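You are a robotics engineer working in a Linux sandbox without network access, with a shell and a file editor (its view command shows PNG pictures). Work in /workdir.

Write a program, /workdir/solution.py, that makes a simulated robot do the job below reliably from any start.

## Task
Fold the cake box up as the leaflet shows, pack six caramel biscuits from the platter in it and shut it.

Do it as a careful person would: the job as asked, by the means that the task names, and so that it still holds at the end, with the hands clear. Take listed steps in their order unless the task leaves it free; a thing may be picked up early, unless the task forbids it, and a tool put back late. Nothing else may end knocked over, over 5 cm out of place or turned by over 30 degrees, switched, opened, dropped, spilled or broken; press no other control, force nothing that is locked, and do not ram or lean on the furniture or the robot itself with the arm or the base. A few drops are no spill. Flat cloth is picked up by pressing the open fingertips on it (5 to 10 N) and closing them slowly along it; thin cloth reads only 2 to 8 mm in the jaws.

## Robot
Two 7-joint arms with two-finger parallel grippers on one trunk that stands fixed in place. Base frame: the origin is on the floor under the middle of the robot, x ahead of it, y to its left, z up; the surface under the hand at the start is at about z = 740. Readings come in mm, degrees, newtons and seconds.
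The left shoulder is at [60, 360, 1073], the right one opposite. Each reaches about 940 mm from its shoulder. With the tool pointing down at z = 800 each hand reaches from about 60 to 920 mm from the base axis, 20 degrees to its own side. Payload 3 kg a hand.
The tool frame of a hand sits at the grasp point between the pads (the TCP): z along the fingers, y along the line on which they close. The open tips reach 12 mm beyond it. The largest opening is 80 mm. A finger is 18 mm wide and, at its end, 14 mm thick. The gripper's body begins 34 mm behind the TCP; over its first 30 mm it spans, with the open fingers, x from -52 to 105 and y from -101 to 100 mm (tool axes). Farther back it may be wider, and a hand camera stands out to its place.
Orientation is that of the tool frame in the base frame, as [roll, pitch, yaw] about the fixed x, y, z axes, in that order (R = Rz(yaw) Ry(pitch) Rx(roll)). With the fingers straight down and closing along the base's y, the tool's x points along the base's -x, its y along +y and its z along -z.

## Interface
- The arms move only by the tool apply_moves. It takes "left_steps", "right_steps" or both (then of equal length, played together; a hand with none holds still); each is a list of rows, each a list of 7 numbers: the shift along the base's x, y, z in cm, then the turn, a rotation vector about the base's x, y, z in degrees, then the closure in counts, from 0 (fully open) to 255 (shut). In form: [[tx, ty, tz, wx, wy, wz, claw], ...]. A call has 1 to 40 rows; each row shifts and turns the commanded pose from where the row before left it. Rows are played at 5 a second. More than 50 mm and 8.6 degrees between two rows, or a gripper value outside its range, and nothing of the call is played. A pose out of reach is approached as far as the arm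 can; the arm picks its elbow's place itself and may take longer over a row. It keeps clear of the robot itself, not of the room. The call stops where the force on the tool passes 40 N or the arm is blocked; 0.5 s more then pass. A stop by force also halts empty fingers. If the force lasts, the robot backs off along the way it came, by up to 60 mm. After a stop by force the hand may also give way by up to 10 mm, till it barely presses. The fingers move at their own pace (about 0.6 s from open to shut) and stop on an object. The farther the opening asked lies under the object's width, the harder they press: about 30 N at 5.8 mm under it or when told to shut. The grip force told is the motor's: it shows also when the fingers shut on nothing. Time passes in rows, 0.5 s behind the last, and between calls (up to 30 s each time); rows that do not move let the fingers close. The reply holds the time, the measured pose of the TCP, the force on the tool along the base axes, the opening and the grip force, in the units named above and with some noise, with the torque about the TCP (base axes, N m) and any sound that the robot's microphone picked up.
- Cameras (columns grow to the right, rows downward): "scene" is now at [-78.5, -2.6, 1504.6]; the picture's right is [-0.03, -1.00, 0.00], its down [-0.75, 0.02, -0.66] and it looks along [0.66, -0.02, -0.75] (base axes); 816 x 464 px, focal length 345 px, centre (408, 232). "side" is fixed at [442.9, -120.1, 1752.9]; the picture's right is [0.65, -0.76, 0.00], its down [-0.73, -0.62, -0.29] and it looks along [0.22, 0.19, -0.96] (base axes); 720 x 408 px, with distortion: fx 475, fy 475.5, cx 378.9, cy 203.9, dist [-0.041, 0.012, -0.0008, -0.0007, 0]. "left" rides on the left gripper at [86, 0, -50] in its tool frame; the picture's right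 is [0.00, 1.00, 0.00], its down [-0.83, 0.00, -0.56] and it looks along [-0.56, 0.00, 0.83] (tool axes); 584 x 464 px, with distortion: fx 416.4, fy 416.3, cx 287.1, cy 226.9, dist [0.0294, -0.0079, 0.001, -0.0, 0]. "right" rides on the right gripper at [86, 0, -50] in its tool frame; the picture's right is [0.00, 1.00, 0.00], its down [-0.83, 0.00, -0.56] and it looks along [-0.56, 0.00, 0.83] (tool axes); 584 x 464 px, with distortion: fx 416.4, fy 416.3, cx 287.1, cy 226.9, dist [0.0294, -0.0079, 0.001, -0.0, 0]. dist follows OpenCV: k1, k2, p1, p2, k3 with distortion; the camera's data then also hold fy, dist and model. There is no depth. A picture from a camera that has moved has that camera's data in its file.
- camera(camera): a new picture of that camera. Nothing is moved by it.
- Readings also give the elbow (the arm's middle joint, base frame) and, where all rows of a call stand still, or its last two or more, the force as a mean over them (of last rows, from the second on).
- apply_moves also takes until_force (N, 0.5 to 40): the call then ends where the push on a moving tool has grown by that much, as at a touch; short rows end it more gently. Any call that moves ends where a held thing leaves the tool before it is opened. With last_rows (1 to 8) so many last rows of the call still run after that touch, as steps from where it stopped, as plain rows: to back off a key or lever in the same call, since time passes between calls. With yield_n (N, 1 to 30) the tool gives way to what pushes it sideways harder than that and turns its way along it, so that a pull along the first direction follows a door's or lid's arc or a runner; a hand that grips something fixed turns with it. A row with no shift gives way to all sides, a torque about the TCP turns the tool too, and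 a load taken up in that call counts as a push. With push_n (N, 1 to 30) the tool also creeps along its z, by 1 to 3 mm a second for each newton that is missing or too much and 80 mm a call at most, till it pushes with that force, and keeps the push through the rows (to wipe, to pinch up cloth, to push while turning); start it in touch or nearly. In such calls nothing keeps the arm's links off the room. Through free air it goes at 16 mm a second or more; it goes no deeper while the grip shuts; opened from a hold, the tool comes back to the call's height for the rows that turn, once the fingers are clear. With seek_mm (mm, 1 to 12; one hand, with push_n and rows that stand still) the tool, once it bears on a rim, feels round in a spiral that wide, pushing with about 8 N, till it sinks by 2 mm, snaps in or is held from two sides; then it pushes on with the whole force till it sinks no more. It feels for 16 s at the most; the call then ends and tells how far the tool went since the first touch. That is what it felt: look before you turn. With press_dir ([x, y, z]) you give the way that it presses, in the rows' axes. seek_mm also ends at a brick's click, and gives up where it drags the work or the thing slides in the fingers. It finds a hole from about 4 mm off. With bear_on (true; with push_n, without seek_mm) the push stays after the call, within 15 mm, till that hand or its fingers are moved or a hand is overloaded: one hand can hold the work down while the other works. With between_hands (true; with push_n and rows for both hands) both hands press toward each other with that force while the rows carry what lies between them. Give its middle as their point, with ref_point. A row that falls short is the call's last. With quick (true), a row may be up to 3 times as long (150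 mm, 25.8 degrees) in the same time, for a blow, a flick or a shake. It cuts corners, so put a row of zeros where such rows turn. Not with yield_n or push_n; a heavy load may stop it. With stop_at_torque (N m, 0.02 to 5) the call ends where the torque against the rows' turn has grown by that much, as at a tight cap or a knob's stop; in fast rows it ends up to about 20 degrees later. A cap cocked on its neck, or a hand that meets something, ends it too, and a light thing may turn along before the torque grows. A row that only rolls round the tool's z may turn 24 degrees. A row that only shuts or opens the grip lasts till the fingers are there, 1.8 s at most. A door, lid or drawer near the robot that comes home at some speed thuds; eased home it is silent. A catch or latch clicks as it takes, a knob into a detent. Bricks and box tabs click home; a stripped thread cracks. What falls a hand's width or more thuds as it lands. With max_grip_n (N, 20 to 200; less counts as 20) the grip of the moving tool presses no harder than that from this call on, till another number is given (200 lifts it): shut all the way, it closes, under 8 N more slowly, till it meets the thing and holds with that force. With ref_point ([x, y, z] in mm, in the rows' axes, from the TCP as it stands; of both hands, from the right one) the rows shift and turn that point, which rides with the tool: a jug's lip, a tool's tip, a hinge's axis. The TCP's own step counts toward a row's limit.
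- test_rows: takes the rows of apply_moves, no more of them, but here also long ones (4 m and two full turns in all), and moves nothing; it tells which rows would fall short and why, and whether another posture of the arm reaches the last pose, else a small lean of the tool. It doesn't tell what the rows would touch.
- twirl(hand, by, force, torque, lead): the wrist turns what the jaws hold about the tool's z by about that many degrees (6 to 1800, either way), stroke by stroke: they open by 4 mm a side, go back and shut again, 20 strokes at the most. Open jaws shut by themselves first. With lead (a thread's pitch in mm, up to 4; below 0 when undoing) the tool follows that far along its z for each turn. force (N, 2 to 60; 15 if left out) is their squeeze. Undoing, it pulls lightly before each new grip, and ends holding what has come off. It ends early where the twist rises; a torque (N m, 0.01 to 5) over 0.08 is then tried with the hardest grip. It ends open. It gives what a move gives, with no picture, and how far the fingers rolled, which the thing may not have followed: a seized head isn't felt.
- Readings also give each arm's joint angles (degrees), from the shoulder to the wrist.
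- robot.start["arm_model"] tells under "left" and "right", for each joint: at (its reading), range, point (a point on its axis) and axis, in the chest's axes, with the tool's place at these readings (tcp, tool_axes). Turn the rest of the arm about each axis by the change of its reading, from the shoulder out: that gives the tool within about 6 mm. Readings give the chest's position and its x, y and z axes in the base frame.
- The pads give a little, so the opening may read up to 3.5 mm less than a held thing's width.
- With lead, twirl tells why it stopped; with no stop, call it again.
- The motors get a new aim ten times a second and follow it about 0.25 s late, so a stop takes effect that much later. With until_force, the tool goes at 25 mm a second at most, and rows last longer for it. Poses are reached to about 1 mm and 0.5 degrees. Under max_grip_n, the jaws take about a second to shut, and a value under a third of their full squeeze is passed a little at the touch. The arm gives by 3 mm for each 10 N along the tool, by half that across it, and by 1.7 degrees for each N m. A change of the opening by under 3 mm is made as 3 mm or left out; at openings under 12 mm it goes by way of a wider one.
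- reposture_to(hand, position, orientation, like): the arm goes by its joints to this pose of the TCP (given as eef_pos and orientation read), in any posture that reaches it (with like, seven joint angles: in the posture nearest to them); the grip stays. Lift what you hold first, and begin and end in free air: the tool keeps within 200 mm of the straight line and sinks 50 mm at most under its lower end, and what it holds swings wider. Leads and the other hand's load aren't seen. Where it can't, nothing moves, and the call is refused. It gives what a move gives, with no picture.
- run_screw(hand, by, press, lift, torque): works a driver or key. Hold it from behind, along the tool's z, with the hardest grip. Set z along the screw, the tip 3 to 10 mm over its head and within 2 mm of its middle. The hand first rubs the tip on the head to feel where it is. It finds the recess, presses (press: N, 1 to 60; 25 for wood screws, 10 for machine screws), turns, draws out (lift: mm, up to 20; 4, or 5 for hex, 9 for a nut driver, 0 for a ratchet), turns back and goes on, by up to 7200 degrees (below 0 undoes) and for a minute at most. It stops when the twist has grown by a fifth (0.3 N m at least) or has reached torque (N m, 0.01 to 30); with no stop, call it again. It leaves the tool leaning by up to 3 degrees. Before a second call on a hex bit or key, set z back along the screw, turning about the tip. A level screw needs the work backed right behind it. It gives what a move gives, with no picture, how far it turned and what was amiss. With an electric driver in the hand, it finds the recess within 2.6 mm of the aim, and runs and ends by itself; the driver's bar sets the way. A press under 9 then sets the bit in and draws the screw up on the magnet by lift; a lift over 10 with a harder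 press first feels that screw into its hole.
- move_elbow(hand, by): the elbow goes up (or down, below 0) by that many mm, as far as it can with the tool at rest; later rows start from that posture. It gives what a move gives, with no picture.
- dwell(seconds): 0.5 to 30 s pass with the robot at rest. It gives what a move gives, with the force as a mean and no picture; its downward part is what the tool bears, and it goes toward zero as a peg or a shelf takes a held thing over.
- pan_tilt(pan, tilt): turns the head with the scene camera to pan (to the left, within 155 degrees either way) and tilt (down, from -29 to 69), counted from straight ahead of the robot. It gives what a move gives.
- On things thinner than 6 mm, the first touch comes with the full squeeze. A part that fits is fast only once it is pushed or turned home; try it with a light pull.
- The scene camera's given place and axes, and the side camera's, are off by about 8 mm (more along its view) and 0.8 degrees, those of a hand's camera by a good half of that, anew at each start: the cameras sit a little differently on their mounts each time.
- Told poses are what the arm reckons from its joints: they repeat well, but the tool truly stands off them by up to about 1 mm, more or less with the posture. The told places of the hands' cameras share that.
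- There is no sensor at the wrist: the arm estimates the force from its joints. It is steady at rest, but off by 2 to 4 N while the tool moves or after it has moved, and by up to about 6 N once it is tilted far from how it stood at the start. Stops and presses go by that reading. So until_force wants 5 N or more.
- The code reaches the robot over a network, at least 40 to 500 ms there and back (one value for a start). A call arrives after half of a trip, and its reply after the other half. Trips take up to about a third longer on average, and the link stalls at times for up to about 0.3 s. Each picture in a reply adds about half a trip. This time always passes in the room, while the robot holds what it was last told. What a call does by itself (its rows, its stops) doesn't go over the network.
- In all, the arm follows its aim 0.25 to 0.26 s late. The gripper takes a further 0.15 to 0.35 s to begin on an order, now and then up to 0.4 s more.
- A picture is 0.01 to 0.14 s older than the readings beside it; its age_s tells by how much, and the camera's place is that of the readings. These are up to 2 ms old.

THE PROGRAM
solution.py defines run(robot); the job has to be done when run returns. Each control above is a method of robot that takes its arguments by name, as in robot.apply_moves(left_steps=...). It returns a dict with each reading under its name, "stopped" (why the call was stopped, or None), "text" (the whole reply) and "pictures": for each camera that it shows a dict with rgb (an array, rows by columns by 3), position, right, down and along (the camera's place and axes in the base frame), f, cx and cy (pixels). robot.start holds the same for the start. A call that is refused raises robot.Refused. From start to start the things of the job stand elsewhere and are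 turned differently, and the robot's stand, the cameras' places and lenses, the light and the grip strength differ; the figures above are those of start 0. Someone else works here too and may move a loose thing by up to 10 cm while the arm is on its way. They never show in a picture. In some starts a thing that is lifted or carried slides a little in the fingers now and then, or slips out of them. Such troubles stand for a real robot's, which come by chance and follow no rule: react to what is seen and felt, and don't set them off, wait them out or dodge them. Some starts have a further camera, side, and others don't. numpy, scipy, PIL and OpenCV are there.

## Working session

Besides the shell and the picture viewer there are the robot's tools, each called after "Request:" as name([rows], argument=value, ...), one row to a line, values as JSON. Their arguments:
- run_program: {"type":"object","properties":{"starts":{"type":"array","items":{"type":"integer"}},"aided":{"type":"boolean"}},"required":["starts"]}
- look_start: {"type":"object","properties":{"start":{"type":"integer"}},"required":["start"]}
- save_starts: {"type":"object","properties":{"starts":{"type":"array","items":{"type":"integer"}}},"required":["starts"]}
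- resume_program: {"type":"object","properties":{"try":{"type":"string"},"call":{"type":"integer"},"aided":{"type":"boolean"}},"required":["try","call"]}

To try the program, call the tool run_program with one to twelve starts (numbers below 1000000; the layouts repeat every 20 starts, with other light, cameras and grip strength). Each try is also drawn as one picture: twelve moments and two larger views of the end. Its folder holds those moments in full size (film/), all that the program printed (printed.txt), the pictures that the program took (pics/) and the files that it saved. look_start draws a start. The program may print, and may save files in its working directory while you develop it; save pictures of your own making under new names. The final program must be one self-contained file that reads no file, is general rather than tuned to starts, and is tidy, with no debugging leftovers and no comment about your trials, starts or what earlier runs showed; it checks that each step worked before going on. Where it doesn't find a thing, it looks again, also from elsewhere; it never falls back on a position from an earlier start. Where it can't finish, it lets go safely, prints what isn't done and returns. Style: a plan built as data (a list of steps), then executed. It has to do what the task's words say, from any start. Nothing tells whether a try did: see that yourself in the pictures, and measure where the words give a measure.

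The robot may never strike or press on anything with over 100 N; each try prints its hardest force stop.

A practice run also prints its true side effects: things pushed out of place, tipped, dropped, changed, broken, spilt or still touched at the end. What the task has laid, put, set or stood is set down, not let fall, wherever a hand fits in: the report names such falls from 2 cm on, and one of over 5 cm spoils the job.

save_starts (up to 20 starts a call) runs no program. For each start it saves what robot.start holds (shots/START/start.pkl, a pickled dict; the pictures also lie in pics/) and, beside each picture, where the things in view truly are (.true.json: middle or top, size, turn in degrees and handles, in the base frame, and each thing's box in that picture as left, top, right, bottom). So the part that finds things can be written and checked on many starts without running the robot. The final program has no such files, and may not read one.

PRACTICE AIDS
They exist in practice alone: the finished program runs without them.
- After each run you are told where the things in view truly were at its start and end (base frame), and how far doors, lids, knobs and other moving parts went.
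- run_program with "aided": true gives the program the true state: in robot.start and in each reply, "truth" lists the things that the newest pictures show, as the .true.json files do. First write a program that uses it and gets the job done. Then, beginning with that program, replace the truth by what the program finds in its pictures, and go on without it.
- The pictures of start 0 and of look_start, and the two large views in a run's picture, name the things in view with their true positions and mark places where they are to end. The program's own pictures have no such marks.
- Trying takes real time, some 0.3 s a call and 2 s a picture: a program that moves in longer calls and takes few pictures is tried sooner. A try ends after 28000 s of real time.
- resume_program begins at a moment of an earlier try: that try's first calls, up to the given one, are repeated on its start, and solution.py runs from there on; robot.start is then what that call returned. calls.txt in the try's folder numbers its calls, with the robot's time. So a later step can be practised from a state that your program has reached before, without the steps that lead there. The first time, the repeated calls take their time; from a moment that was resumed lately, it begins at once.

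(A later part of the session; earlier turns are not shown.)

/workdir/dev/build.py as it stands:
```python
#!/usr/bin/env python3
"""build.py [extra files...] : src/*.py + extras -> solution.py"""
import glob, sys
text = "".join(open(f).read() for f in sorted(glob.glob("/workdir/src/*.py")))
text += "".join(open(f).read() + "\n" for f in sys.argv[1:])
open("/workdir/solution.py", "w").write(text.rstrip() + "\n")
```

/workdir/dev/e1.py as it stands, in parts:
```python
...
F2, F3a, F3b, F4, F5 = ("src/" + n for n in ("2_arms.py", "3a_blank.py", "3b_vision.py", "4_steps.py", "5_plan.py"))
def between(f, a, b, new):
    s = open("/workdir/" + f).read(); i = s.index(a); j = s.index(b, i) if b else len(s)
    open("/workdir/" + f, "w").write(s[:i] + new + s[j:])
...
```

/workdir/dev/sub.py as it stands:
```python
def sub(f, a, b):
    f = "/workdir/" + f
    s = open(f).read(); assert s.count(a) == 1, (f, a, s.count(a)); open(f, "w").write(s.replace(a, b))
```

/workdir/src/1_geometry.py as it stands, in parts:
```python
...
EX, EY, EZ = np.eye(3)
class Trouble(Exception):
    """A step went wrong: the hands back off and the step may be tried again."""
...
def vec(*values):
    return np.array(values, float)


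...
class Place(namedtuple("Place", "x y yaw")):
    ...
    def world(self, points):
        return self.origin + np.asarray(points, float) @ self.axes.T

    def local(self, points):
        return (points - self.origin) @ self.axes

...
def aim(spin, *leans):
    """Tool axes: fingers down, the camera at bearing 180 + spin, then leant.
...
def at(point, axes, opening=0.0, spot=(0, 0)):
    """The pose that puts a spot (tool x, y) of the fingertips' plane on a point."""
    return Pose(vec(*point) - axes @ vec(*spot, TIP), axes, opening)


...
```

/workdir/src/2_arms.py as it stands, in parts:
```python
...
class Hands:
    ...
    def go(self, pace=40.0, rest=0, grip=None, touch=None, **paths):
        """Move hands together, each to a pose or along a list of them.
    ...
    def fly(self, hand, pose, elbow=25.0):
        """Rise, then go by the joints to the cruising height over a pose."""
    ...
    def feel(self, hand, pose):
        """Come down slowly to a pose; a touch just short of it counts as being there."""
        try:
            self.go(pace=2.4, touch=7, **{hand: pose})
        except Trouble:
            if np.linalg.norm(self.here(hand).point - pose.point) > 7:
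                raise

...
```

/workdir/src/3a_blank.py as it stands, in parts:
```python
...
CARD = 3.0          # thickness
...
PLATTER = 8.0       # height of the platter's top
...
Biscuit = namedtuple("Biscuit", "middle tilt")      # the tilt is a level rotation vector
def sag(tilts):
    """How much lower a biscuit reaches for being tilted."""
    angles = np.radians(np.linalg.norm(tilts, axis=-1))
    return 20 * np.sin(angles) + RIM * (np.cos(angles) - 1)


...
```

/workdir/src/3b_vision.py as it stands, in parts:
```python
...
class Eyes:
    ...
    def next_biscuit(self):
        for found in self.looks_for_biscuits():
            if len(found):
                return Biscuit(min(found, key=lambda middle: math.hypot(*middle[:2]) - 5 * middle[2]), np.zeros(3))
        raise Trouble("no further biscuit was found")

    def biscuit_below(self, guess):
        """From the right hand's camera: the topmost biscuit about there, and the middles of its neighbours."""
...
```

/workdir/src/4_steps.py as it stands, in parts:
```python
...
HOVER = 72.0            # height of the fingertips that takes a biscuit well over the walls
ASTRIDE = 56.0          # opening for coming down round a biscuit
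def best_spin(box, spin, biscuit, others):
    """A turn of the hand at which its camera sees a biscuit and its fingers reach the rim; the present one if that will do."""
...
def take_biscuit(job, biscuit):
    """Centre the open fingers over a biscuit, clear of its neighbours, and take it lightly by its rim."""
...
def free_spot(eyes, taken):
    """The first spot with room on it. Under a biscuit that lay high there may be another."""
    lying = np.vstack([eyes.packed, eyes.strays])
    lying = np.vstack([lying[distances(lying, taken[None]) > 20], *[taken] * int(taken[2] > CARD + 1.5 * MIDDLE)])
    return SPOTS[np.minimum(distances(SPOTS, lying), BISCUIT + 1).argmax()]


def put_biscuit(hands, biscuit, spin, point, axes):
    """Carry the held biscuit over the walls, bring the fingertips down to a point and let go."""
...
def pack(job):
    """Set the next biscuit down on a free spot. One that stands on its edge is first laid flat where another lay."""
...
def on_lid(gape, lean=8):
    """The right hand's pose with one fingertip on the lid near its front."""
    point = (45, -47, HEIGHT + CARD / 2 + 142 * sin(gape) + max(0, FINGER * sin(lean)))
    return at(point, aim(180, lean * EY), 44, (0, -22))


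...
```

```bash
cd /workdir && cat src/4_steps.py
```

```text
# --------------------------------------------------------------------------
# Moving the box
# --------------------------------------------------------------------------

def drag(job, goal):
    """Slide the blank over the table, under one hand at each end."""
    hands = job.hands
    pins = {"left": standing(0, 250, CARD, aim(0, (20 if hands.frame.x < 540 else -12) * EX)),
            "right": standing(0, -179, CARD, aim(90, 12 * EY))}
    job.approach(**{hand: shift(pin, 9 * EZ) for hand, pin in pins.items()})
    start = hands.frame
    hands.go(pace=4, **{hand: hands.pressing(hand, pin, 3.5) for hand, pin in pins.items()})
    hands.carry(HANDS, [start.toward(goal, share) for share in np.linspace(0, 1.08, 7)[1:]], pace=8)
    hands.go(**{hand: shift(hands.here(hand), 100 * EZ) for hand in HANDS})


def pinch_side(job, hand, side, y, lean=15, height=20):
    """Take a side wall between the pads, which also stands it upright."""
    toward = OUTWARD[hand]
    job.approach(**{hand: at((side * SIDE, y, height), aim(-90 * toward, lean * toward * EY), 44)})
    job.hands.jaws(hand, 0)
    if not 1.5 < job.hands.width(hand) < 6:
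        raise Trouble("the side wall is not between the pads")


def let_go(hands, hand, opening=30):
    hands.jaws(hand, opening)
    hands.go(**{hand: shift(hands.here(hand), -90 * hands.here(hand).axes[:, 2])})


def carry(job, goal):
    """Move the tray by its far side wall, just clear of the table."""
    hands = job.hands
    pinch_side(job, "left", FAR, 30, lean=10)
    start = hands.frame
    hands.go(left=shift(hands.here("left"), 3 * EZ))
    hands.carry(["left"], [start.toward(goal, share) for share in np.linspace(0, 1, 13)[1:]])
    hands.go(left=shift(hands.here("left"), -4 * EZ))
    let_go(hands, "left")


def push_inland(job, way):
    """Slide the shut box from the table's edge, with two fingertips on its near side."""
    start = at((-SIDE - 20, 0, 22), aim(0), 60)
    job.approach(right=start)
    job.hands.go(pace=5, right=shift(start, (way + 10) * EX))
    job.hands.go(pace=20, right=[shift(start, (way - 10) * EX), shift(start, (way - 10) * EX + 80 * EZ)])
    job.hands.frame = Place(*job.hands.frame.world(way * EX)[:2], job.hands.frame.yaw)


# --------------------------------------------------------------------------
# Folding
# --------------------------------------------------------------------------

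def pusher(out, lean, aside=np.zeros(3)):
    """Tool axes for pushing a flap that points `out`: leant that way, jaws along the crease."""
    return aim(bearing(out), aside, lean * out)


def sweep(hinge, out, angle, axes, length, floor=None):
    """The pose of a shut hand that has pushed a flap up to an angle from beneath."""
    normal, along = EZ * cos(angle) - out * sin(angle), out * cos(angle) + EZ * sin(angle)
    root, finger, corners = vec(*hinge) - CARD / 2 * normal, axes[:, 2], tip_corners(axes, 0)
    if finger @ normal < 0:     # the flap's edge rides on the side of the fingers
        tip = root + length * along + 12 * finger - FINGER_HALF * np.sign(axes[2, 0]) * axes[:, 0]
    else:                       # their tips bear on its face
        tip = root + (length - 12) * along - normal * (corners @ normal).max()
    if floor is not None:
        tip += finger * max(0, floor - tip[2] - corners[:, 2].min()) / finger[2]
    return at(tip, axes)


def lever_far_side(job):
    """Pin the far side to the table and tip the rest up about its crease."""
    hands = job.hands
    pin = standing(106, 60, CARD, aim(180, 20 * EX))

    def hook(angle):
        point = (SIDE - 213 * cos(angle), -65, 213 * sin(angle))
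        return at(point, aim(180, -(45 + max(0, angle) / 3) * EX), spot=(FINGER_HALF, 0))

    def yielding(angle):
        if angle > 35:
            return hands.pressing("left", pin, ramp(angle, [35, 50], [1.5, 6]))
        return shift(hands.pressing("left", pin, 1.5), 25 * math.tan(math.radians(35 - max(angle, 0))) * EZ)

    job.approach(left=shift(pin, 9 * EZ), right=shift(hook(-4), -35 * EX))
    hands.go(pace=5, left=hands.pressing("left", pin, 6), right=hook(-4))
    hands.go(rest=8, right=[hook(angle) for angle in range(-4, 61, 4)])
    angles = np.linspace(60, -4, 17)
    hands.go(left=[yielding(angle) for angle in angles], right=[hook(angle) for angle in angles])
    hands.go(left=shift(hands.here("left"), 60 * EZ), right=shift(hook(-4), -35 * EX))


def fold_side(job, side, top, dwell):
    """Hold the base down and sweep a side wall up to `top` degrees."""
    hands = job.hands
    first = min(36, job.folds["near side"]) - 12 if side == NEAR else min(36, job.folds["far side"]) - 3
    holder, worker = HANDS if side == NEAR else HANDS[::-1]
    out, apart, over = side * EX, -side * EY, top > 90
    pin = standing(*(40 * apart - 40 * over * out)[:2], CARD, aim(bearing(out), 12 * apart))
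    axes = pusher(out, 45 if side == NEAR else 40, -10 * over * apart)

    def arc(angle):
        return sweep(SIDE * out - 40 * apart + HINGE * EZ, out, angle, axes, 48.1, None if side == NEAR else 1.5)

    job.approach(**{worker: shift(arc(first), 25 * out), holder: shift(pin, 9 * EZ)})
    hands.press(holder, pin, 18)
    hands.go(pace=8, **{worker: arc(first)})
    hands.go(rest=4, **{worker: [arc(angle) for angle in np.linspace(first, top, round((top - first) / 6))]})
    hands.wait(dwell)
    clear = shift(arc(0.42 * top), 15 * out)
    hands.go(**{worker: [arc(angle) for angle in np.linspace(top, 0.42 * top, 8)] + [clear]})
    hands.go(**{worker: shift(clear, 60 * EZ), holder: shift(hands.here(holder), 90 * EZ)})


def fold_ears(job, end):
    """Hold the blank down at its other end and turn both ears of one end in."""
    hands = job.hands
    holder, worker = HANDS if end == FRONT else HANDS[::-1]
    pin = standing(0, 158, CARD, aim(0, 12 * EX), 80) if end == FRONT else standing(0, -150, CARD, aim(0, 12 * EX), 60)

    def turned(side, angle):
        along, normal = vec(-side * sin(angle), end * cos(angle), 0), vec(side * cos(angle), end * sin(angle), 0)
        axes = aim(-end * (90 + side * ramp(angle, [35, 90], [55, 0])), ramp(angle, [60, 100], [4, 0]) * normal)
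        finger = np.sign(axes[:, 1] @ (along if angle < 90 else -side * EX))
        edge = -np.sign(axes[:, 0] @ (normal if angle < 90 else end * EY))
        point = vec(side * 91, end * 91, 13) + 34 * along + CARD / 2 * normal
        return at(point, axes, 64, (FINGER_HALF * edge, 32 * finger))

    job.approach(**{holder: shift(pin, 9 * EZ)})
    hands.press(holder, pin, 16)
    for side in (FAR, NEAR):
        beside = shift(turned(side, 0), 22 * side * EX)
        hands.fly(worker, beside)
        hands.go(**{worker: [beside] + [turned(side, angle) for angle in np.linspace(0, 150, 21)]})
        hands.wait(8)
        hands.go(**{worker: [turned(side, angle) for angle in np.linspace(150, 100, 7)] + [shift(turned(side, 100), 60 * EZ)]})


def hold_tray(job):
    """Hold the tray down by its far side wall."""
    pinch_side(job, "left", FAR, 55)
    job.hands.go(left=shift(job.hands.here("left"), -2 * EZ))


def square_near_side(job):
    pinch_side(job, "right", NEAR, -45)
    job.hands.wait(3)
    let_go(job.hands, "right")


def lift_front_wall(job):
    """Hook under the corner of the front wall that overhangs the table's edge."""
    hands = job.hands

    def hook(angle):
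        point = (-77, -WALL - 82 * cos(angle), 82 * sin(angle) - 8)
        return at(point, aim(180, -45 * EX), spot=(FINGER_HALF, -FINGER))

    hold_tray(job)
    hands.reach("right", shift(hook(-4), -30 * EX))
    hands.go(pace=8, right=hook(-4))
    hands.go(rest=5, right=[hook(angle) for angle in np.linspace(-4, 70, 13)])
    clear = shift(hook(24), -30 * EX)
    hands.go(right=[hook(angle) for angle in np.linspace(70, 24, 7)] + [clear, shift(clear, 80 * EZ)])
    let_go(hands, "left")


def roll_front_wall(job):
    """Stand the front wall up, roll the inner wall over the ears and click its tabs home."""
    hands, x, opening = job.hands, -10, 36
    outer_face = (0, opening / 2 + FINGER)

    def rising(angle):
        axes = aim(0, -25 * EY)
        along, outside = vec(0, -cos(angle), sin(angle)), vec(0, -sin(angle), -cos(angle))
        edge = vec(x, -WALL, HINGE) + 104 * along + CARD / 2 * outside
        return at(edge + 12 * (axes[:, 2] if angle < 65 else -along), axes, opening, outer_face)

    def rolling(angle):
        axes = aim(0, -ramp(angle, [20, 90], [25, 0]) * EY)
        along, outside = vec(0, sin(angle), cos(angle)), vec(0, -cos(angle), sin(angle))
        point = vec(x, -WALL, 50.3) + 43 * along + outside * (CARD / 2 + max(0, FINGER * (axes[:, 1] @ outside)))
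        return at(point, axes, opening, outer_face)

    def astride(y, z, lean, width):
        return at((x, y, z), aim(0, lean * EY), width)

    hold_tray(job)
    hands.reach("right", shift(rising(job.folds["front wall"] - 5), -15 * EY))
    hands.go(rest=2, right=[rising(angle) for angle in np.linspace(job.folds["front wall"] - 5, 90, 10)])
    hands.go(rest=2, right=[rolling(angle) for angle in np.linspace(0, 90, 13)])
    hands.go(pace=5, rest=2, right=[astride(-83.5, 30, 0, opening), astride(-85, 15, 0, opening)])
    hands.clicks = 0
    for _ in range(4):
        hands.go(rest=3, right=astride(-86, 13, 10, 30))
        hands.go(rest=5, right=astride(-89, 12, 10, 0))
        for y, lean in ((-90, 5), (-90, 0), (-90, -5), (-90, -10), (-91, 0)):
            hands.go(rest=3, right=astride(y, 12, lean, 0))
        if hands.clicks >= 2:
            break
    hands.jaws("right", 30)
    hands.go(right=[shift(hands.here("right"), 50 * EZ), shift(hands.here("right"), vec(0, -60, 90))])
    let_go(hands, "left")
    if hands.clicks < 2:
        raise Trouble("the tabs did not click")


def behind_lid(angle, length, lean, height=HINGE):
    """The left hand's pose for pushing the lid up about a crease at the back, at some height."""
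    axes = aim(-90, ramp(angle, [0, 20], [-12, 0]) * EX, ramp(angle, [0, 20], [40, lean]) * EY)
    return sweep((-40, WALL, height), EY, angle, axes, length)


def get_under_lid(job, under):
    """Hold the tray by its near side and put the left hand under the lid's overhanging corner."""
    pinch_side(job, "right", NEAR, -58, lean=28, height=35)
    job.hands.reach("left", shift(under, 40 * EY))
    job.hands.go(pace=8, left=under)


def crease_back_wall(job):
    """Raise the back wall with the lid, then lay it back to get at the lid's flaps."""
    hands, axes = job.hands, aim(-90, 15 * EX)
    arc = [behind_lid(angle, 267, ramp(angle, [40, 80], [50, 25])) for angle in np.linspace(0, 100, 21)]
    get_under_lid(job, behind_lid(-1.5, 267, 50))
    hands.go(left=arc)
    hands.wait(3)
    clear = shift(arc[3], 45 * EY)
    hands.go(left=arc[:2:-1] + [clear, standing(0, 380, 220, axes), standing(40, 180, 220, axes)])
    hands.go(left=[standing(40, WALL + 90 * cos(angle), CARD + 90 * sin(angle), axes) for angle in (60, 45, 30, 15, 4)])
    hands.press("left", standing(40, WALL + 90, CARD, axes), 15)
    hands.wait(10)
    hands.go(pace=20, left=standing(40, 180, 100, axes))
    let_go(hands, "right")


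def fold_lid_flap(job, out, top, dwell):
    """Hold the lid down and sweep a wing or the tuck flap, where it overhangs the table."""
    hands = job.hands
    side = out[0]
    holder, worker = HANDS[::-1] if side == FAR else HANDS
    if side:
        hinge, axes, elbow = (side * LID_SIDE, 280, HINGE), pusher(out, 35), 50
        pin = standing(-22 * side, 198, CARD, aim(bearing(out), -3 * EY, -16 * out))
    else:
        hinge, axes, elbow = (-35, LID_END, HINGE), pusher(out, 40, -15 * EX), 25
        pin = standing(35, 198, CARD, aim(90, 10 * EX))

    def arc(angle):
        return sweep(hinge, out, angle, axes, 40)

    beside = shift(arc(-8), 16 * out)
    job.approach({worker: elbow, holder: 40}, **{worker: shift(beside, 100 * EZ), holder: shift(pin, 9 * EZ)})
    hands.press(holder, pin, 24)
    hands.go(**{worker: beside})
    hands.go(pace=8, **{worker: arc(-8)})
    hands.go(rest=4, **{worker: [arc(angle) for angle in np.linspace(-8, top, 28)]})
    hands.wait(dwell)
    hands.go(**{worker: [arc(angle) for angle in np.linspace(top, 80, 12)] + [shift(arc(80), 10 * out + 60 * EZ)]})
    hands.go(**{holder: shift(hands.here(holder), 90 * EZ)})


# --------------------------------------------------------------------------
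# Packing and shutting
# --------------------------------------------------------------------------

HOVER = 72.0            # height of the fingertips that takes a biscuit well over the walls
ASTRIDE = 56.0          # opening for coming down round a biscuit


def best_spin(box, spin, biscuit, others):
    """A turn of the hand at which its camera sees a biscuit and its fingers reach the rim; the present one if that will do."""
    def merit(other):
        ahead, corners = -aim(other)[:, 0], biscuit.middle + tip_corners(aim(other), ASTRIDE)
        from_walls = np.sign(beyond_walls(biscuit.middle)) * (beyond_walls(corners) - 4) - 10
        room = min(8, *from_walls, *(distances(corners, others) - BISCUIT / 2))
        uneven = BISCUIT / 2 * sin(abs(biscuit.tilt @ ahead))
        eye = box.place.world(vec(*biscuit.middle[:2], HOVER + 62) - 86 * ahead)
        seen = (box.depth(eye, box.place.world(biscuit.middle + RIM * EZ + 20 * CIRCLE)) > 0).mean()
        return room - 2 * max(0, uneven - 4) + 15 * seen + 2 * (other == spin) - abs(other - 44) / 200

    return max(np.arange(-90, 181, 22.5), key=merit)


def take_biscuit(job, biscuit):
    """Centre the open fingers over a biscuit, clear of its neighbours, and take it lightly by its rim."""
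    hands, box = job.hands, job.eyes.box
    spin = tried = best_spin(box, 0, biscuit, job.eyes.packed)
    hands.fly("right", at(biscuit.middle, aim(spin), ASTRIDE))
    for _ in range(5):
        guess = biscuit.middle
        hands.go(right=[at((*guess[:2], HOVER), aim(step), ASTRIDE) for step in ((tried + spin) / 2, spin)])
        tried = spin
        biscuit, others = job.eyes.biscuit_below(guess)
        spin = best_spin(box, spin, biscuit, others)
        if math.dist(biscuit.middle[:2], guess[:2]) < 4 and spin == tried:
            break
    else:
        raise Trouble("the hand could not be centred over the biscuit")
    hands.go(right=at((*biscuit.middle[:2], HOVER - 8), aim(spin), ASTRIDE))
    hands.feel("right", at(biscuit.middle - 5 * EZ, aim(spin), ASTRIDE))
    for opening in BISCUIT + vec(6.7, 3.6, 0.5, -2.6):
        hands.jaws("right", opening, grip=20)
        if hands.grip("right") > 3.5:
            return biscuit, spin
    raise Trouble("no biscuit is between the pads")


def free_spot(eyes, taken):
    """The first spot with room on it. Under a biscuit that lay high there may be another."""
    lying = np.vstack([eyes.packed, eyes.strays])
    lying = np.vstack([lying[distances(lying, taken[None]) > 20], *[taken] * int(taken[2] > CARD + 1.5 * MIDDLE)])
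    return SPOTS[np.minimum(distances(SPOTS, lying), BISCUIT + 1).argmax()]


def put_biscuit(hands, biscuit, spin, point, axes):
    """Carry the held biscuit over the walls, bring the fingertips down to a point and let go."""
    way = np.linspace((*biscuit.middle[:2], spin), (*point[:2], 90), 13)
    heights = np.interp(np.abs(beyond_walls(way) - 5), [50, 90], [HOVER, 48]) + sag(biscuit.tilt)
    pinch = hands.here("right").opening
    path = [at((x, y, height), aim(spin), pinch) for (x, y, spin), height in zip(way, heights)]
    hands.go(pace=20, right=path[:1] + path + [at(point + 26 * EZ, axes, pinch)])
    hands.feel("right", at(point, axes, pinch))
    hands.jaws("right", 53)
    hands.go(pace=20, grip=200, right=at(point - 70 * axes[:, 2], axes, 53))


def pack(job):
    """Set the next biscuit down on a free spot. One that stands on its edge is first laid flat where another lay."""
    hands, eyes = job.hands, job.eyes
    biscuit, spin = take_biscuit(job, eyes.next_biscuit())
    job.vacant, eyes.mislaid = max(job.vacant, biscuit.middle[:2], key=beyond_walls), True
    if np.linalg.norm(biscuit.tilt) > 60:
        put_biscuit(hands, biscuit, spin, vec(*job.vacant, PLATTER + 15), aim(90, 45 * EY))
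        biscuit, spin = take_biscuit(job, Biscuit(vec(*job.vacant, PLATTER + MIDDLE), np.zeros(3)))
    put_biscuit(hands, biscuit, spin, vec(*free_spot(eyes, biscuit.middle), CARD + 5 + sag(biscuit.tilt)), aim(90))
    eyes.mislaid = False


def on_lid(gape, lean=8):
    """The right hand's pose with one fingertip on the lid near its front."""
    point = (45, -47, HEIGHT + CARD / 2 + 142 * sin(gape) + max(0, FINGER * sin(lean)))
    return at(point, aim(180, lean * EY), 44, (0, -22))


def lower_lid(hands, gape):
    hands.go(rest=2, right=[on_lid(angle) for angle in np.linspace(gape, -0.4, 8)])
    hands.wait(5)
    hands.go(pace=15, right=shift(hands.here("right"), 100 * EZ))


def press_lid(job):
    job.approach(right=on_lid(job.eyes.box.gape + 4))
    lower_lid(job.hands, job.eyes.box.gape)


def shut_lid(job):
    """Swing the lid over, tuck its flap in behind the front wall and press it down."""
    hands = job.hands

    def rising(angle):
        return behind_lid(angle, ramp(angle, [42, 60, 75, 90], [228, 205, 190, 130]), 50)

    def leaning(angle):
        return behind_lid(angle, 81, ramp(angle, [110, 150], [50, 32]), HEIGHT)

    def tucking(gape, fold, behind=35.0, below=18.0):
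        """One finger lies on the lid and the other on the tuck flap."""
        along, normal = vec(0, -cos(gape), sin(gape)), vec(0, sin(gape), cos(gape))
        crease = vec(45, WALL, HEIGHT) + LID * along
        upper = crease - behind * along + CARD / 2 * normal
        lower = (crease + below * (along * cos(fold) - normal * sin(fold))
                 + CARD / 2 * (normal * cos(fold) + along * sin(fold)))
        span = upper - lower
        return at((upper + lower) / 2, aim(180, bearing((span[1], -span[2])) * EY), np.linalg.norm(span))

    first = np.clip(job.folds["back wall"] - 10, -1.5, 70)
    get_under_lid(job, rising(first))
    hands.go(pace=20, left=[rising(angle) for angle in np.linspace(first, 90, 19)])
    hands.go(left=[leaning(angle) for angle in range(95, 131, 5)])
    hands.jaws("right", 24)
    hands.go(right=[shift(hands.here("right"), vec(0, -18, 32)), shift(hands.here("right"), vec(0, -170, 90))])
    hands.go(left=[leaning(angle) for angle in np.linspace(135, 156, 5)])
    taking = tucking(24, 40, 24, 26)
    hands.fly("right", shift(taking, vec(0, -90, 60)))
    hands.go(right=[shift(taking, vec(0, -20, 25)), shift(taking, vec(0, 0, 6))])
    hands.go(pace=5, right=tucking(20, 40, 24, 26))
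    backstop = at((20, WALL + CARD / 2, 44), aim(-90, 28 * EY), 80, (-FINGER_HALF, 0))
    hands.go(left=[shift(hands.here("left"), vec(0, 40, 30)), shift(backstop, vec(0, 25, 40)), shift(backstop, 12 * EY)])
    hands.go(pace=4, left=backstop)
    hands.go(rest=2, right=[tucking(20, fold, ramp(fold, [40, 100], [24, 35]), ramp(fold, [40, 70], [26, 18]))
                            for fold in np.linspace(40, 120, 9)])
    hands.go(rest=1, right=[tucking(gape, 120) for gape in np.linspace(20, 9.5, 7)])
    hands.go(pace=5, right=on_lid(9.5, -8))
    hands.go(left=shift(backstop, vec(0, 90, 90)))
    hands.go(pace=5, right=on_lid(9.5))
    lower_lid(hands, 9.5)
```

```bash
cd /workdir && cat src/5_plan.py; cat dev/shim.py; cat dev/x1.py; cat dev/ed.py; cat dev/B dev/P
```

```text
# --------------------------------------------------------------------------
# The plan
# --------------------------------------------------------------------------

# Stations are where the box has to lie; x counts from the table's near edge.
Station = namedtuple("Station", "x y yaw slack_x slack_y slack_yaw")
SIDE_OUT = Station(63, 238, 0, 3.5, 10, 2.2)    # the near side overhangs the edge
INLAND = Station(118, 238, 0, 10, 12, 4)        # both hands reach their ears
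LID_OUT = Station(245, 230, 90, 5, 12, 2.5)     # the lid's end overhangs the edge
CORNER_OUT = Station(90, 175, 15, 5, 10, 2)     # a corner of the lid overhangs it


class Step(namedtuple("Step", "label station action arguments folds packed gape", defaults=((), {}, 0, 360))):
    """A step has worked once the pictures show its `folds`, so many biscuits `packed` and no wider a `gape` of the lid.

    A fold is given by its least and its usual angle; one that ends up hidden has no least."""

    @property
    def usual(self):
        return {name: usual for name, (_, usual) in self.folds.items()}

    @property
    def least(self):
        return {name: least for name, (least, _) in self.folds.items() if least}


UPRIGHT = (72, 88)
SHUT = {"back wall": (78, 88), "lid": (70, 92), "tuck flap": (None, 88)}
PLAN = [
    Step("loosen the far side", SIDE_OUT, lever_far_side, (), {"far side": (16, 22)}),
    Step("crease the near side", SIDE_OUT, fold_side, (NEAR, 80, 0), {"near side": (27, 36)}),
    Step("crease the far side", SIDE_OUT, fold_side, (FAR, 80, 0), {"far side": (29, 36)}),
    Step("stand the far side", SIDE_OUT, fold_side, (FAR, 157, 20), {"far side": (70, 82)}),
    Step("stand the near side", SIDE_OUT, fold_side, (NEAR, 157, 20), {"near side": (70, 82)}),
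    Step("turn the front ears in", INLAND, fold_ears, (FRONT,), {"near front ear": UPRIGHT, "far front ear": UPRIGHT}),
    Step("turn the back ears in", INLAND, fold_ears, (BACK,), {"near back ear": UPRIGHT, "far back ear": UPRIGHT}),
    Step("square the near side", INLAND, square_near_side),
    Step("lift the front wall", SIDE_OUT, lift_front_wall, (), {"front wall": (22, 31)}),
    Step("lock the front wall", SIDE_OUT, roll_front_wall, (),
         {"front wall": (80, 90), "wall top": (None, 80), "inner wall": (None, 99)}),
    Step("crease the back wall", CORNER_OUT, crease_back_wall),
    Step("crease the tuck flap", LID_OUT, fold_lid_flap, (EY, 105, 0), {"tuck flap": (38, 53)}),
    Step("stand the near wing", LID_OUT, fold_lid_flap, (-EX, 172, 5), {"near wing": (86, 96)}),
    Step("stand the far wing", LID_OUT, fold_lid_flap, (EX, 172, 5), {"far wing": (86, 96)}),
    *[Step(f"pack biscuit {count}", CORNER_OUT, pack, packed=count) for count in range(1, len(SPOTS) + 1)],
    Step("tuck the lid in", CORNER_OUT, shut_lid, (), SHUT, gape=12),
    Step("press the lid home", None, press_lid, (), SHUT, gape=4.5),
    Step("slide the box clear of the edge", None, push_inland, (45,)),
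]
TRIES = 6


class Job:
    def __init__(self, robot):
        self.hands = Hands(robot)
        self.eyes = Eyes(robot, self.hands)
        self.vacant = np.zeros(2)   # a place that a biscuit has been taken from

    @property
    def folds(self):
        return self.eyes.box.folds

    def approach(self, elbows=None, **poses):
        """Fly hands over some poses, see that the box is still in its place, and come down."""
        for hand, pose in poses.items():
            self.hands.fly(hand, pose, (elbows or {}).get(hand, 25))
        self.eyes.confirm(poses)
        self.hands.go(**poses)

    def bring(self, station):
        table = self.eyes.table
        goal = Place(*table.world((station.x, station.y, 0))[:2], table.yaw + station.yaw)
        for _ in range(5):
            if (np.abs(vec(*self.hands.frame) - goal) <= station[3:]).all():
                return
            (carry if self.folds["far side"] > 65 else drag)(self, goal)
            self.eyes.survey()
        raise Trouble("the box could not be brought to its place")

    def shows(self, step):
        return (all(self.folds[name] >= least for name, least in step.least.items())
                and len(self.eyes.packed) >= step.packed and self.eyes.box.gape <= step.gape)

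    def recover(self, step):
        """Get clear of the work and see how things stand."""
        self.hands.back_off()
        if self.eyes.table is None:
            self.eyes.calibrate()
            return
        self.hands.park()
        try:
            self.eyes.survey(watched=step.least)
        except Trouble:
            self.eyes.seek()
            self.eyes.survey(watched=step.least)

    def carry_out(self, step):
        lost = self.eyes.table is None
        for _ in range(TRIES):
            try:
                if lost:
                    self.recover(step)
                    lost = False
                if (step.folds or step.packed) and self.shows(step):
                    return
                if step.station:
                    self.bring(step.station)
                step.action(self, *step.arguments)
                self.eyes.survey(step.usual, step.least)
                if self.shows(step):
                    return
                print(f"{step.label}: the pictures do not show it done")
            except Trouble as trouble:
                print(f"{step.label}: {trouble}")
                lost = True
        raise Trouble(f"{TRIES} tries to {step.label} failed")


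def run(robot):
    job = Job(robot)
    for index, step in enumerate(PLAN):
        try:
            job.carry_out(step)
        except Trouble as trouble:
            job.hands.back_off()
            print(f"Stopped: {trouble}. Not done: {', '.join(later.label for later in PLAN[index:])}.")
            return
    print("The box is folded, packed with six biscuits and shut.")
# ---------------- dev shim: logging only
import builtins, pickle, time, traceback
def print(*a):
    with open("log.txt", "a") as f: builtins.print(*a, file=f)
np.set_printoptions(precision=1, suppress=True, linewidth=200)
NAMES = {"left side": "near side", "right side": "far side", "left front ear": "near front ear", "right front ear": "far front ear",
         "left back ear": "near back ear", "right back ear": "far back ear", "front wall": "front wall", "wall top": "wall top", "inner wall": "inner wall",
         "back wall": "back wall", "lid": "lid", "lid flap": "tuck flap", "left lid wing": "near wing", "right lid wing": "far wing"}
ABBR = {n: "".join(w[0] for w in n.split()) for n in NAMES.values()}; ABBR["front wall"] = "FW"
_call = Hands.call
VERBOSE, SHOTS, LABEL, T0 = [False], [], [""], time.time()
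def _logged(self, control, **arguments):
    try: _call(self, control, **arguments)
    finally:
        r = self.readings
        extra = [l[:110] for l in r["text"].split("\n") if l.strip() and not l.startswith(("stops so far", "time", "left_", "right_", "chest", "head", "left joints", "right joints"))]
        F = max(np.linalg.norm(self.force(h)) for h in HANDS)
        if extra or VERBOSE[0] or F > 33:
            s = f"   [{r['time']:.0f}] {control[:5]}"
            for h in HANDS:
                if h + "_steps" in arguments or arguments.get("hand") == h:
                    p = self.frame.local_pose(self.measured(h, 0))
                    s += f" {h[0].upper()}{(p.point + 12 * p.axes[:, 2]).round(0)} F{(self.force(h) @ self.frame.axes).round()} w{self.width(h):.1f}"
            print(s, extra or "")
Hands.call = _logged
class Spy:
    def __init__(self, robot): self.robot, self.hands = robot, None
    def __getattr__(self, name): return getattr(self.robot, name)
    def camera(self, camera):
        r = self.robot.camera(camera=camera)
        SHOTS.append((LABEL[0], camera, r["pictures"][camera], r.get("truth"), {k: v for k, v in self.hands.readings.items() if k not in ("pictures", "truth", "text")}))
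        return r
def told(n):
    place, folds = None, {}
    for rec in SHOTS[-n:]:
        for t in rec[3] or []:
            name = t["name"].replace("cake box ", "")
            if name in NAMES and "now" in t: folds[NAMES[name]] = t["now"]
            if name == "cake box": place = vec(*t["centre"][:2], t["yaw"])
    return place, folds
SHARE = [0]
_fit = fit_box
def fit_box(*a, **k):
    out = _fit(*a, **k); SHARE[0] = out[1]; return out
def tell(eyes, tag, n):
    place, folds = told(n); box = eyes.box
    print(f" {tag} [{eyes.hands.readings['time']:.0f}] #{len(SHOTS) - n}", vec(*box.place), "" if place is None else f"err{(vec(*box.place) - place).round(0) + 0}", f"{SHARE[0]:.2f}",
          " ".join(f"{ABBR[k]}{box.folds[k]:.0f}" + (f"/{folds[k]:.0f}" if k in folds and abs(folds[k] - box.folds[k]) > 2 else "") for k in Box.CREASES if abs(box.folds[k]) > 1.5 or abs(folds.get(k, 0)) > 2),
          eyes.packed[:, :2].round().astype(int).tolist() if len(eyes.packed) else "", f"strays {eyes.strays[:, :2].round()}" if len(eyes.strays) else "")
_survey, _calibrate, _carry_out, _init, _run = Eyes.survey, Eyes.calibrate, Job.carry_out, Eyes.__init__, run
def survey(self, *a, **k):
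    try: _survey(self, *a, **k)
    finally: tell(self, "survey", 2)
def calibrate(self):
    _calibrate(self); tell(self, "calibrate", 5); print("   table", vec(*self.table), {k: v.round(2).tolist() for k, v in self.mounts.items()})
def carry_out(self, step):
    LABEL[0] = step.label; print("==", step.label, f"(real {time.time() - T0:.0f} s)"); _carry_out(self, step)
def init(self, robot, hands):
    spy = Spy(robot); spy.hands = hands; _init(self, spy, hands)
Eyes.survey, Eyes.calibrate, Job.carry_out, Eyes.__init__ = survey, calibrate, carry_out, init
_below, _next = Eyes.biscuit_below, Eyes.next_biscuit
def true_biscuits(place): return [(place.local(vec(*t["centre"])), min(t["tilt"], 180 - t["tilt"])) for t in SHOTS[-1][3] or [] if "biscuit" in t["name"]]
def below(self, guess):
    t0 = time.process_time(); b, others = _below(self, guess); T = true_biscuits(self.box.place); s = ""
    if T: c, t = min(T, key=lambda e: np.linalg.norm(e[0] - b.middle)); s = f"err{b.middle - c} true tilt {t}"
    print(f" survey below #{len(SHOTS) - 1} spin {bearing(self.hands.here('right').axes[:, 0] * -1):.0f}", b.middle, b.tilt[:2].round(), len(others), s, f"{time.process_time() - t0:.1f}s"); return b, others
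def nxt(self):
    t0 = time.process_time(); b = _next(self); print(" survey next", b.middle, f"{time.process_time() - t0:.1f}s"); return b
Eyes.biscuit_below, Eyes.next_biscuit = below, nxt
def save():
    for rec in SHOTS: rec[2]["rgb"] = np.asarray(rec[2]["rgb"], np.uint8)
    pickle.dump(SHOTS, open("shots.pkl", "wb"))
def run(robot):
    try: _run(robot)
    except Exception: print(traceback.format_exc())
    finally: save()
def run(robot):
  try:
    job = restore(robot); hands, eyes = job.hands, job.eyes
    step = [s for s in PLAN if s.packed == 6][0]
    hands.back_off(); eyes.survey()
    job.carry_out(step)
    for k, (x, y, moving) in enumerate(DROPS):
        LABEL[0] = f"drop {k}"
        eyes.packed = eyes.packed[distances(eyes.packed, SPOTS[5:]) > 20]
        for _ in range(3):
            try: b, spin = take_biscuit(job, Biscuit(vec(*SPOTS[5], 13), np.zeros(3))); break
            except Trouble as t: print("TROUBLE", t); hands.back_off()
        try:
            PINCH = hands.here('right').opening; print("   grip", hands.width("right"), hands.readings["right_gripper_force"])
            hands.go(pace=20, right=[at((*b.middle[:2], HOVER), aim(spin), PINCH)] * 2 + [at((x, y - 120 * moving, HOVER), aim(90), PINCH)])
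            if moving:
                hands.go(pace=30, right=[at((x, y - 60, HOVER), aim(90), PINCH), at((x, y - 30, HOVER), aim(90), 54), at((x, y + 60, HOVER), aim(90), 54)])
            else: hands.jaws("right", 54)
        except Trouble as t: print("TROUBLE", t)
        hands.wait(1); eyes.mislaid = True
        job.recover(step)
        eyes.shot("scene")
        print("#### release", k, x, y, moving, "lies", [(q.round().tolist(), t) for q, t in true_biscuits(eyes.box.place) if distances(q, SPOTS[:5]) > 6 or q[2] > 16])
        job.carry_out(step)
  except Exception: print(traceback.format_exc())
  finally: save()
DROPS = ((-34, -90, 0), (-34, -83, 0), (-34, -114, 1), (-34, -100, 1), (-34, -104, 0), (-34, -66, 0), (0, -60, 0), (-34, -72, 0), (-34, -24, 0), (30, -40, 0), (0, 30, 0))
from sub import sub
F2, F3a, F3b, F4, F5 = ("src/" + n for n in ("2_arms.py", "3a_blank.py", "3b_vision.py", "4_steps.py", "5_plan.py"))
def between(f, a, b, new):
    s = open("/workdir/" + f).read(); i = s.index(a); j = s.index(b, i) if b else len(s)
    open("/workdir/" + f, "w").write(s[:i] + new + s[j:])
#!/bin/bash
# brief log: only lines that are not routine
for d in /workdir/runs/${1}_*; do echo "### $d"; awk '/^==/{lab=$0; next} /^ survey|^ calibrate|^   table/{next} /heard: click/ && !/stopped/{next} {if(lab!=""){print lab; lab=""}; print}' $d/log.txt | cut -c1-${2:-230}; done
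#!/bin/bash
# pack log
sed -E 's/ FW9[0-9].*fbe[0-9/]+//; s/ err\[[^]]*\] [01]\.[0-9]+//; s/ +/ /g; s/survey (below|next)/\1/' /workdir/runs/${1}*/log.txt | awk '/^ survey/{n=gsub(/\], \[/,"|"); sub(/ \[\[.*\]\] /, " packed " n+1 " ")} {print}' | cut -c1-${2:-200}
```

```bash
cd /workdir/dev && cp ed.py e1.py && cat >> e1.py <<'EOF'
sub(F3b, '''def find_biscuits(shot, centre, reach):
    """The biscuits near a place, also those that stand, lean on something or lie on each other."""''',
'''def find_biscuits(shot, centre, reach, least=0.85):
    """The biscuits near a place, also those that stand, lean or lie on each other. The best may score as low as `least`."""''')
sub(F3b, '''        if score > 0.85 and all(''', '''        if score > (0.85 if found else least) and all(''')
sub(F3b, '''        found = [Biscuit(place.local(middle), tilt @ place.axes) for middle, tilt in find_biscuits(shot, place.world(guess), 48)]
''', '''        found = find_biscuits(shot, place.world(guess), 48, 0.7)
        found = [Biscuit(place.local(middle), tilt @ place.axes) for middle, tilt in found]
''')
between(F4, "def take_biscuit(", '''    hands.feel("right", at(biscuit.middle - 5''', '''def take_biscuit(job, biscuit):
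    """Centre the open fingers over a biscuit, turn them clear of its neighbours and take it lightly by its rim."""
    hands, box = job.hands, job.eyes.box
    view = best_spin(box, 0, biscuit, job.eyes.packed)
    hands.fly("right", at(biscuit.middle, aim(view), ASTRIDE))
    for _ in range(5):
        guess = biscuit.middle
        hands.go(right=at((*guess[:2], HOVER), aim(view), ASTRIDE))
        biscuit, others = job.eyes.biscuit_below(guess)
        if math.dist(biscuit.middle[:2], guess[:2]) < 4:
            break
    else:
        raise Trouble("the hand could not be centred over the biscuit")
    spin = best_spin(box, view, biscuit, others)
    hands.go(right=[at((*biscuit.middle[:2], HOVER - 8), aim(step), ASTRIDE) for step in ((view + spin) / 2, spin)])
''')
between(F4, "def pack(job):", "def on_lid(", '''def pack(job):
    """Set the next biscuit down on a free spot. One that stands on its edge is only tipped over, where another lay."""
    hands, eyes = job.hands, job.eyes
    biscuit, spin = take_biscuit(job, eyes.next_biscuit())
    job.vacant, eyes.mislaid = max(job.vacant, biscuit.middle[:2], key=beyond_walls), True
    if np.linalg.norm(biscuit.tilt) < 60:
        point, lean = vec(*free_spot(eyes, biscuit.middle), CARD + 5 + sag(biscuit.tilt)), 0
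    else:
        point, lean = vec(*job.vacant, PLATTER + 15), -15 if 0 < biscuit.tilt @ aim(spin)[:, 1] < 76 else 45
    put_biscuit(hands, biscuit, spin, point, aim(90, lean * EY))
    eyes.mislaid = False


''')
EOF
python3 e1.py && cd .. && python3 dev/build.py dev/shim.py dev/x0.py dev/x1.py && cat dev/x0.py | cut -c1-200 && grep -n "def mounts" -A12 dev/vt.py
```

```text
def restore(robot):
    job = Job(robot); eyes = job.eyes
    eyes.table = Place(*[402.6, 0.0, -0.1])
    eyes.mounts.update({k: vec(*v) for k, v in {'left': [-1.55, -1.41, 0.56, -0.51, -0.1, 0.09], 'right': [-3.88, -2.83, 7.05, -0.26, -0.15, 0.06], 'scene': [0.79, 9.18, -6.58, -0.08, 0.04, -0.34]}.it
    folds = dict.fromkeys(Box.NAMES, 0.0); back = {v: k for k, v in ABBR.items()}
    folds.update({back[a]: float(b) for a, b in [('FW', '90'), ('wt', '80'), ('iw', '99'), ('tf', '52'), ('ns', '91'), ('nw', '92'), ('nfe', '88'), ('nbe', '89'), ('fs', '91'), ('fw', '95'), ('ffe', '
    eyes.settle_on(Box([493.0, 174.1, 14.9], folds))
    eyes.packed = np.pad(np.reshape([[-36, 7], [32, 56], [-35, 57], [32, 6], [32, -42]], (-1, 2)).astype(float), ((0, 0), (0, 1)), constant_values=13)
    for cam in CAMERAS: eyes.blues[cam] = eyes.shot("scene").blue
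    return job

46:def mounts(run):
47-    run = "048_start8" if "052" <= run[:3] <= "069" else run
48-    l = [l for l in open(glob.glob(f"/workdir/runs/{run}*/log.txt")[0]) if l.startswith("   table")][-1]
49-    return {k: np.array(v) for k, v in eval(l[l.index("{"):]).items()}
50-def shots_of(run, pick):
51-    """shots as the program made them (close-ups keep the blue of the view before)"""
52-    R, M, blues, out = load(run), mounts(run), {}, []
53-    for i, rec in enumerate(R):
54-        close = rec[1] != "scene" and rec[4][rec[1] + "_eef_pos"][2] < 930
55-        if close or pick(i, rec, False):
56-            if close and not pick(i, rec, True): continue
57-            if close:
58-                j = max(k for k in range(i) if R[k][1] == rec[1] and R[k][4][rec[1] + "_eef_pos"][2] >= 930)
```

```bash
cd /workdir && sed -i 's/"052" <= run\[:3\] <= "069"/"052" <= run[:3] <= "060"/' dev/vt.py && python3 dev/build.py dev/shim.py && python3 -m pyflakes solution.py
```

```text
python3.13: No module named pyflakes
```

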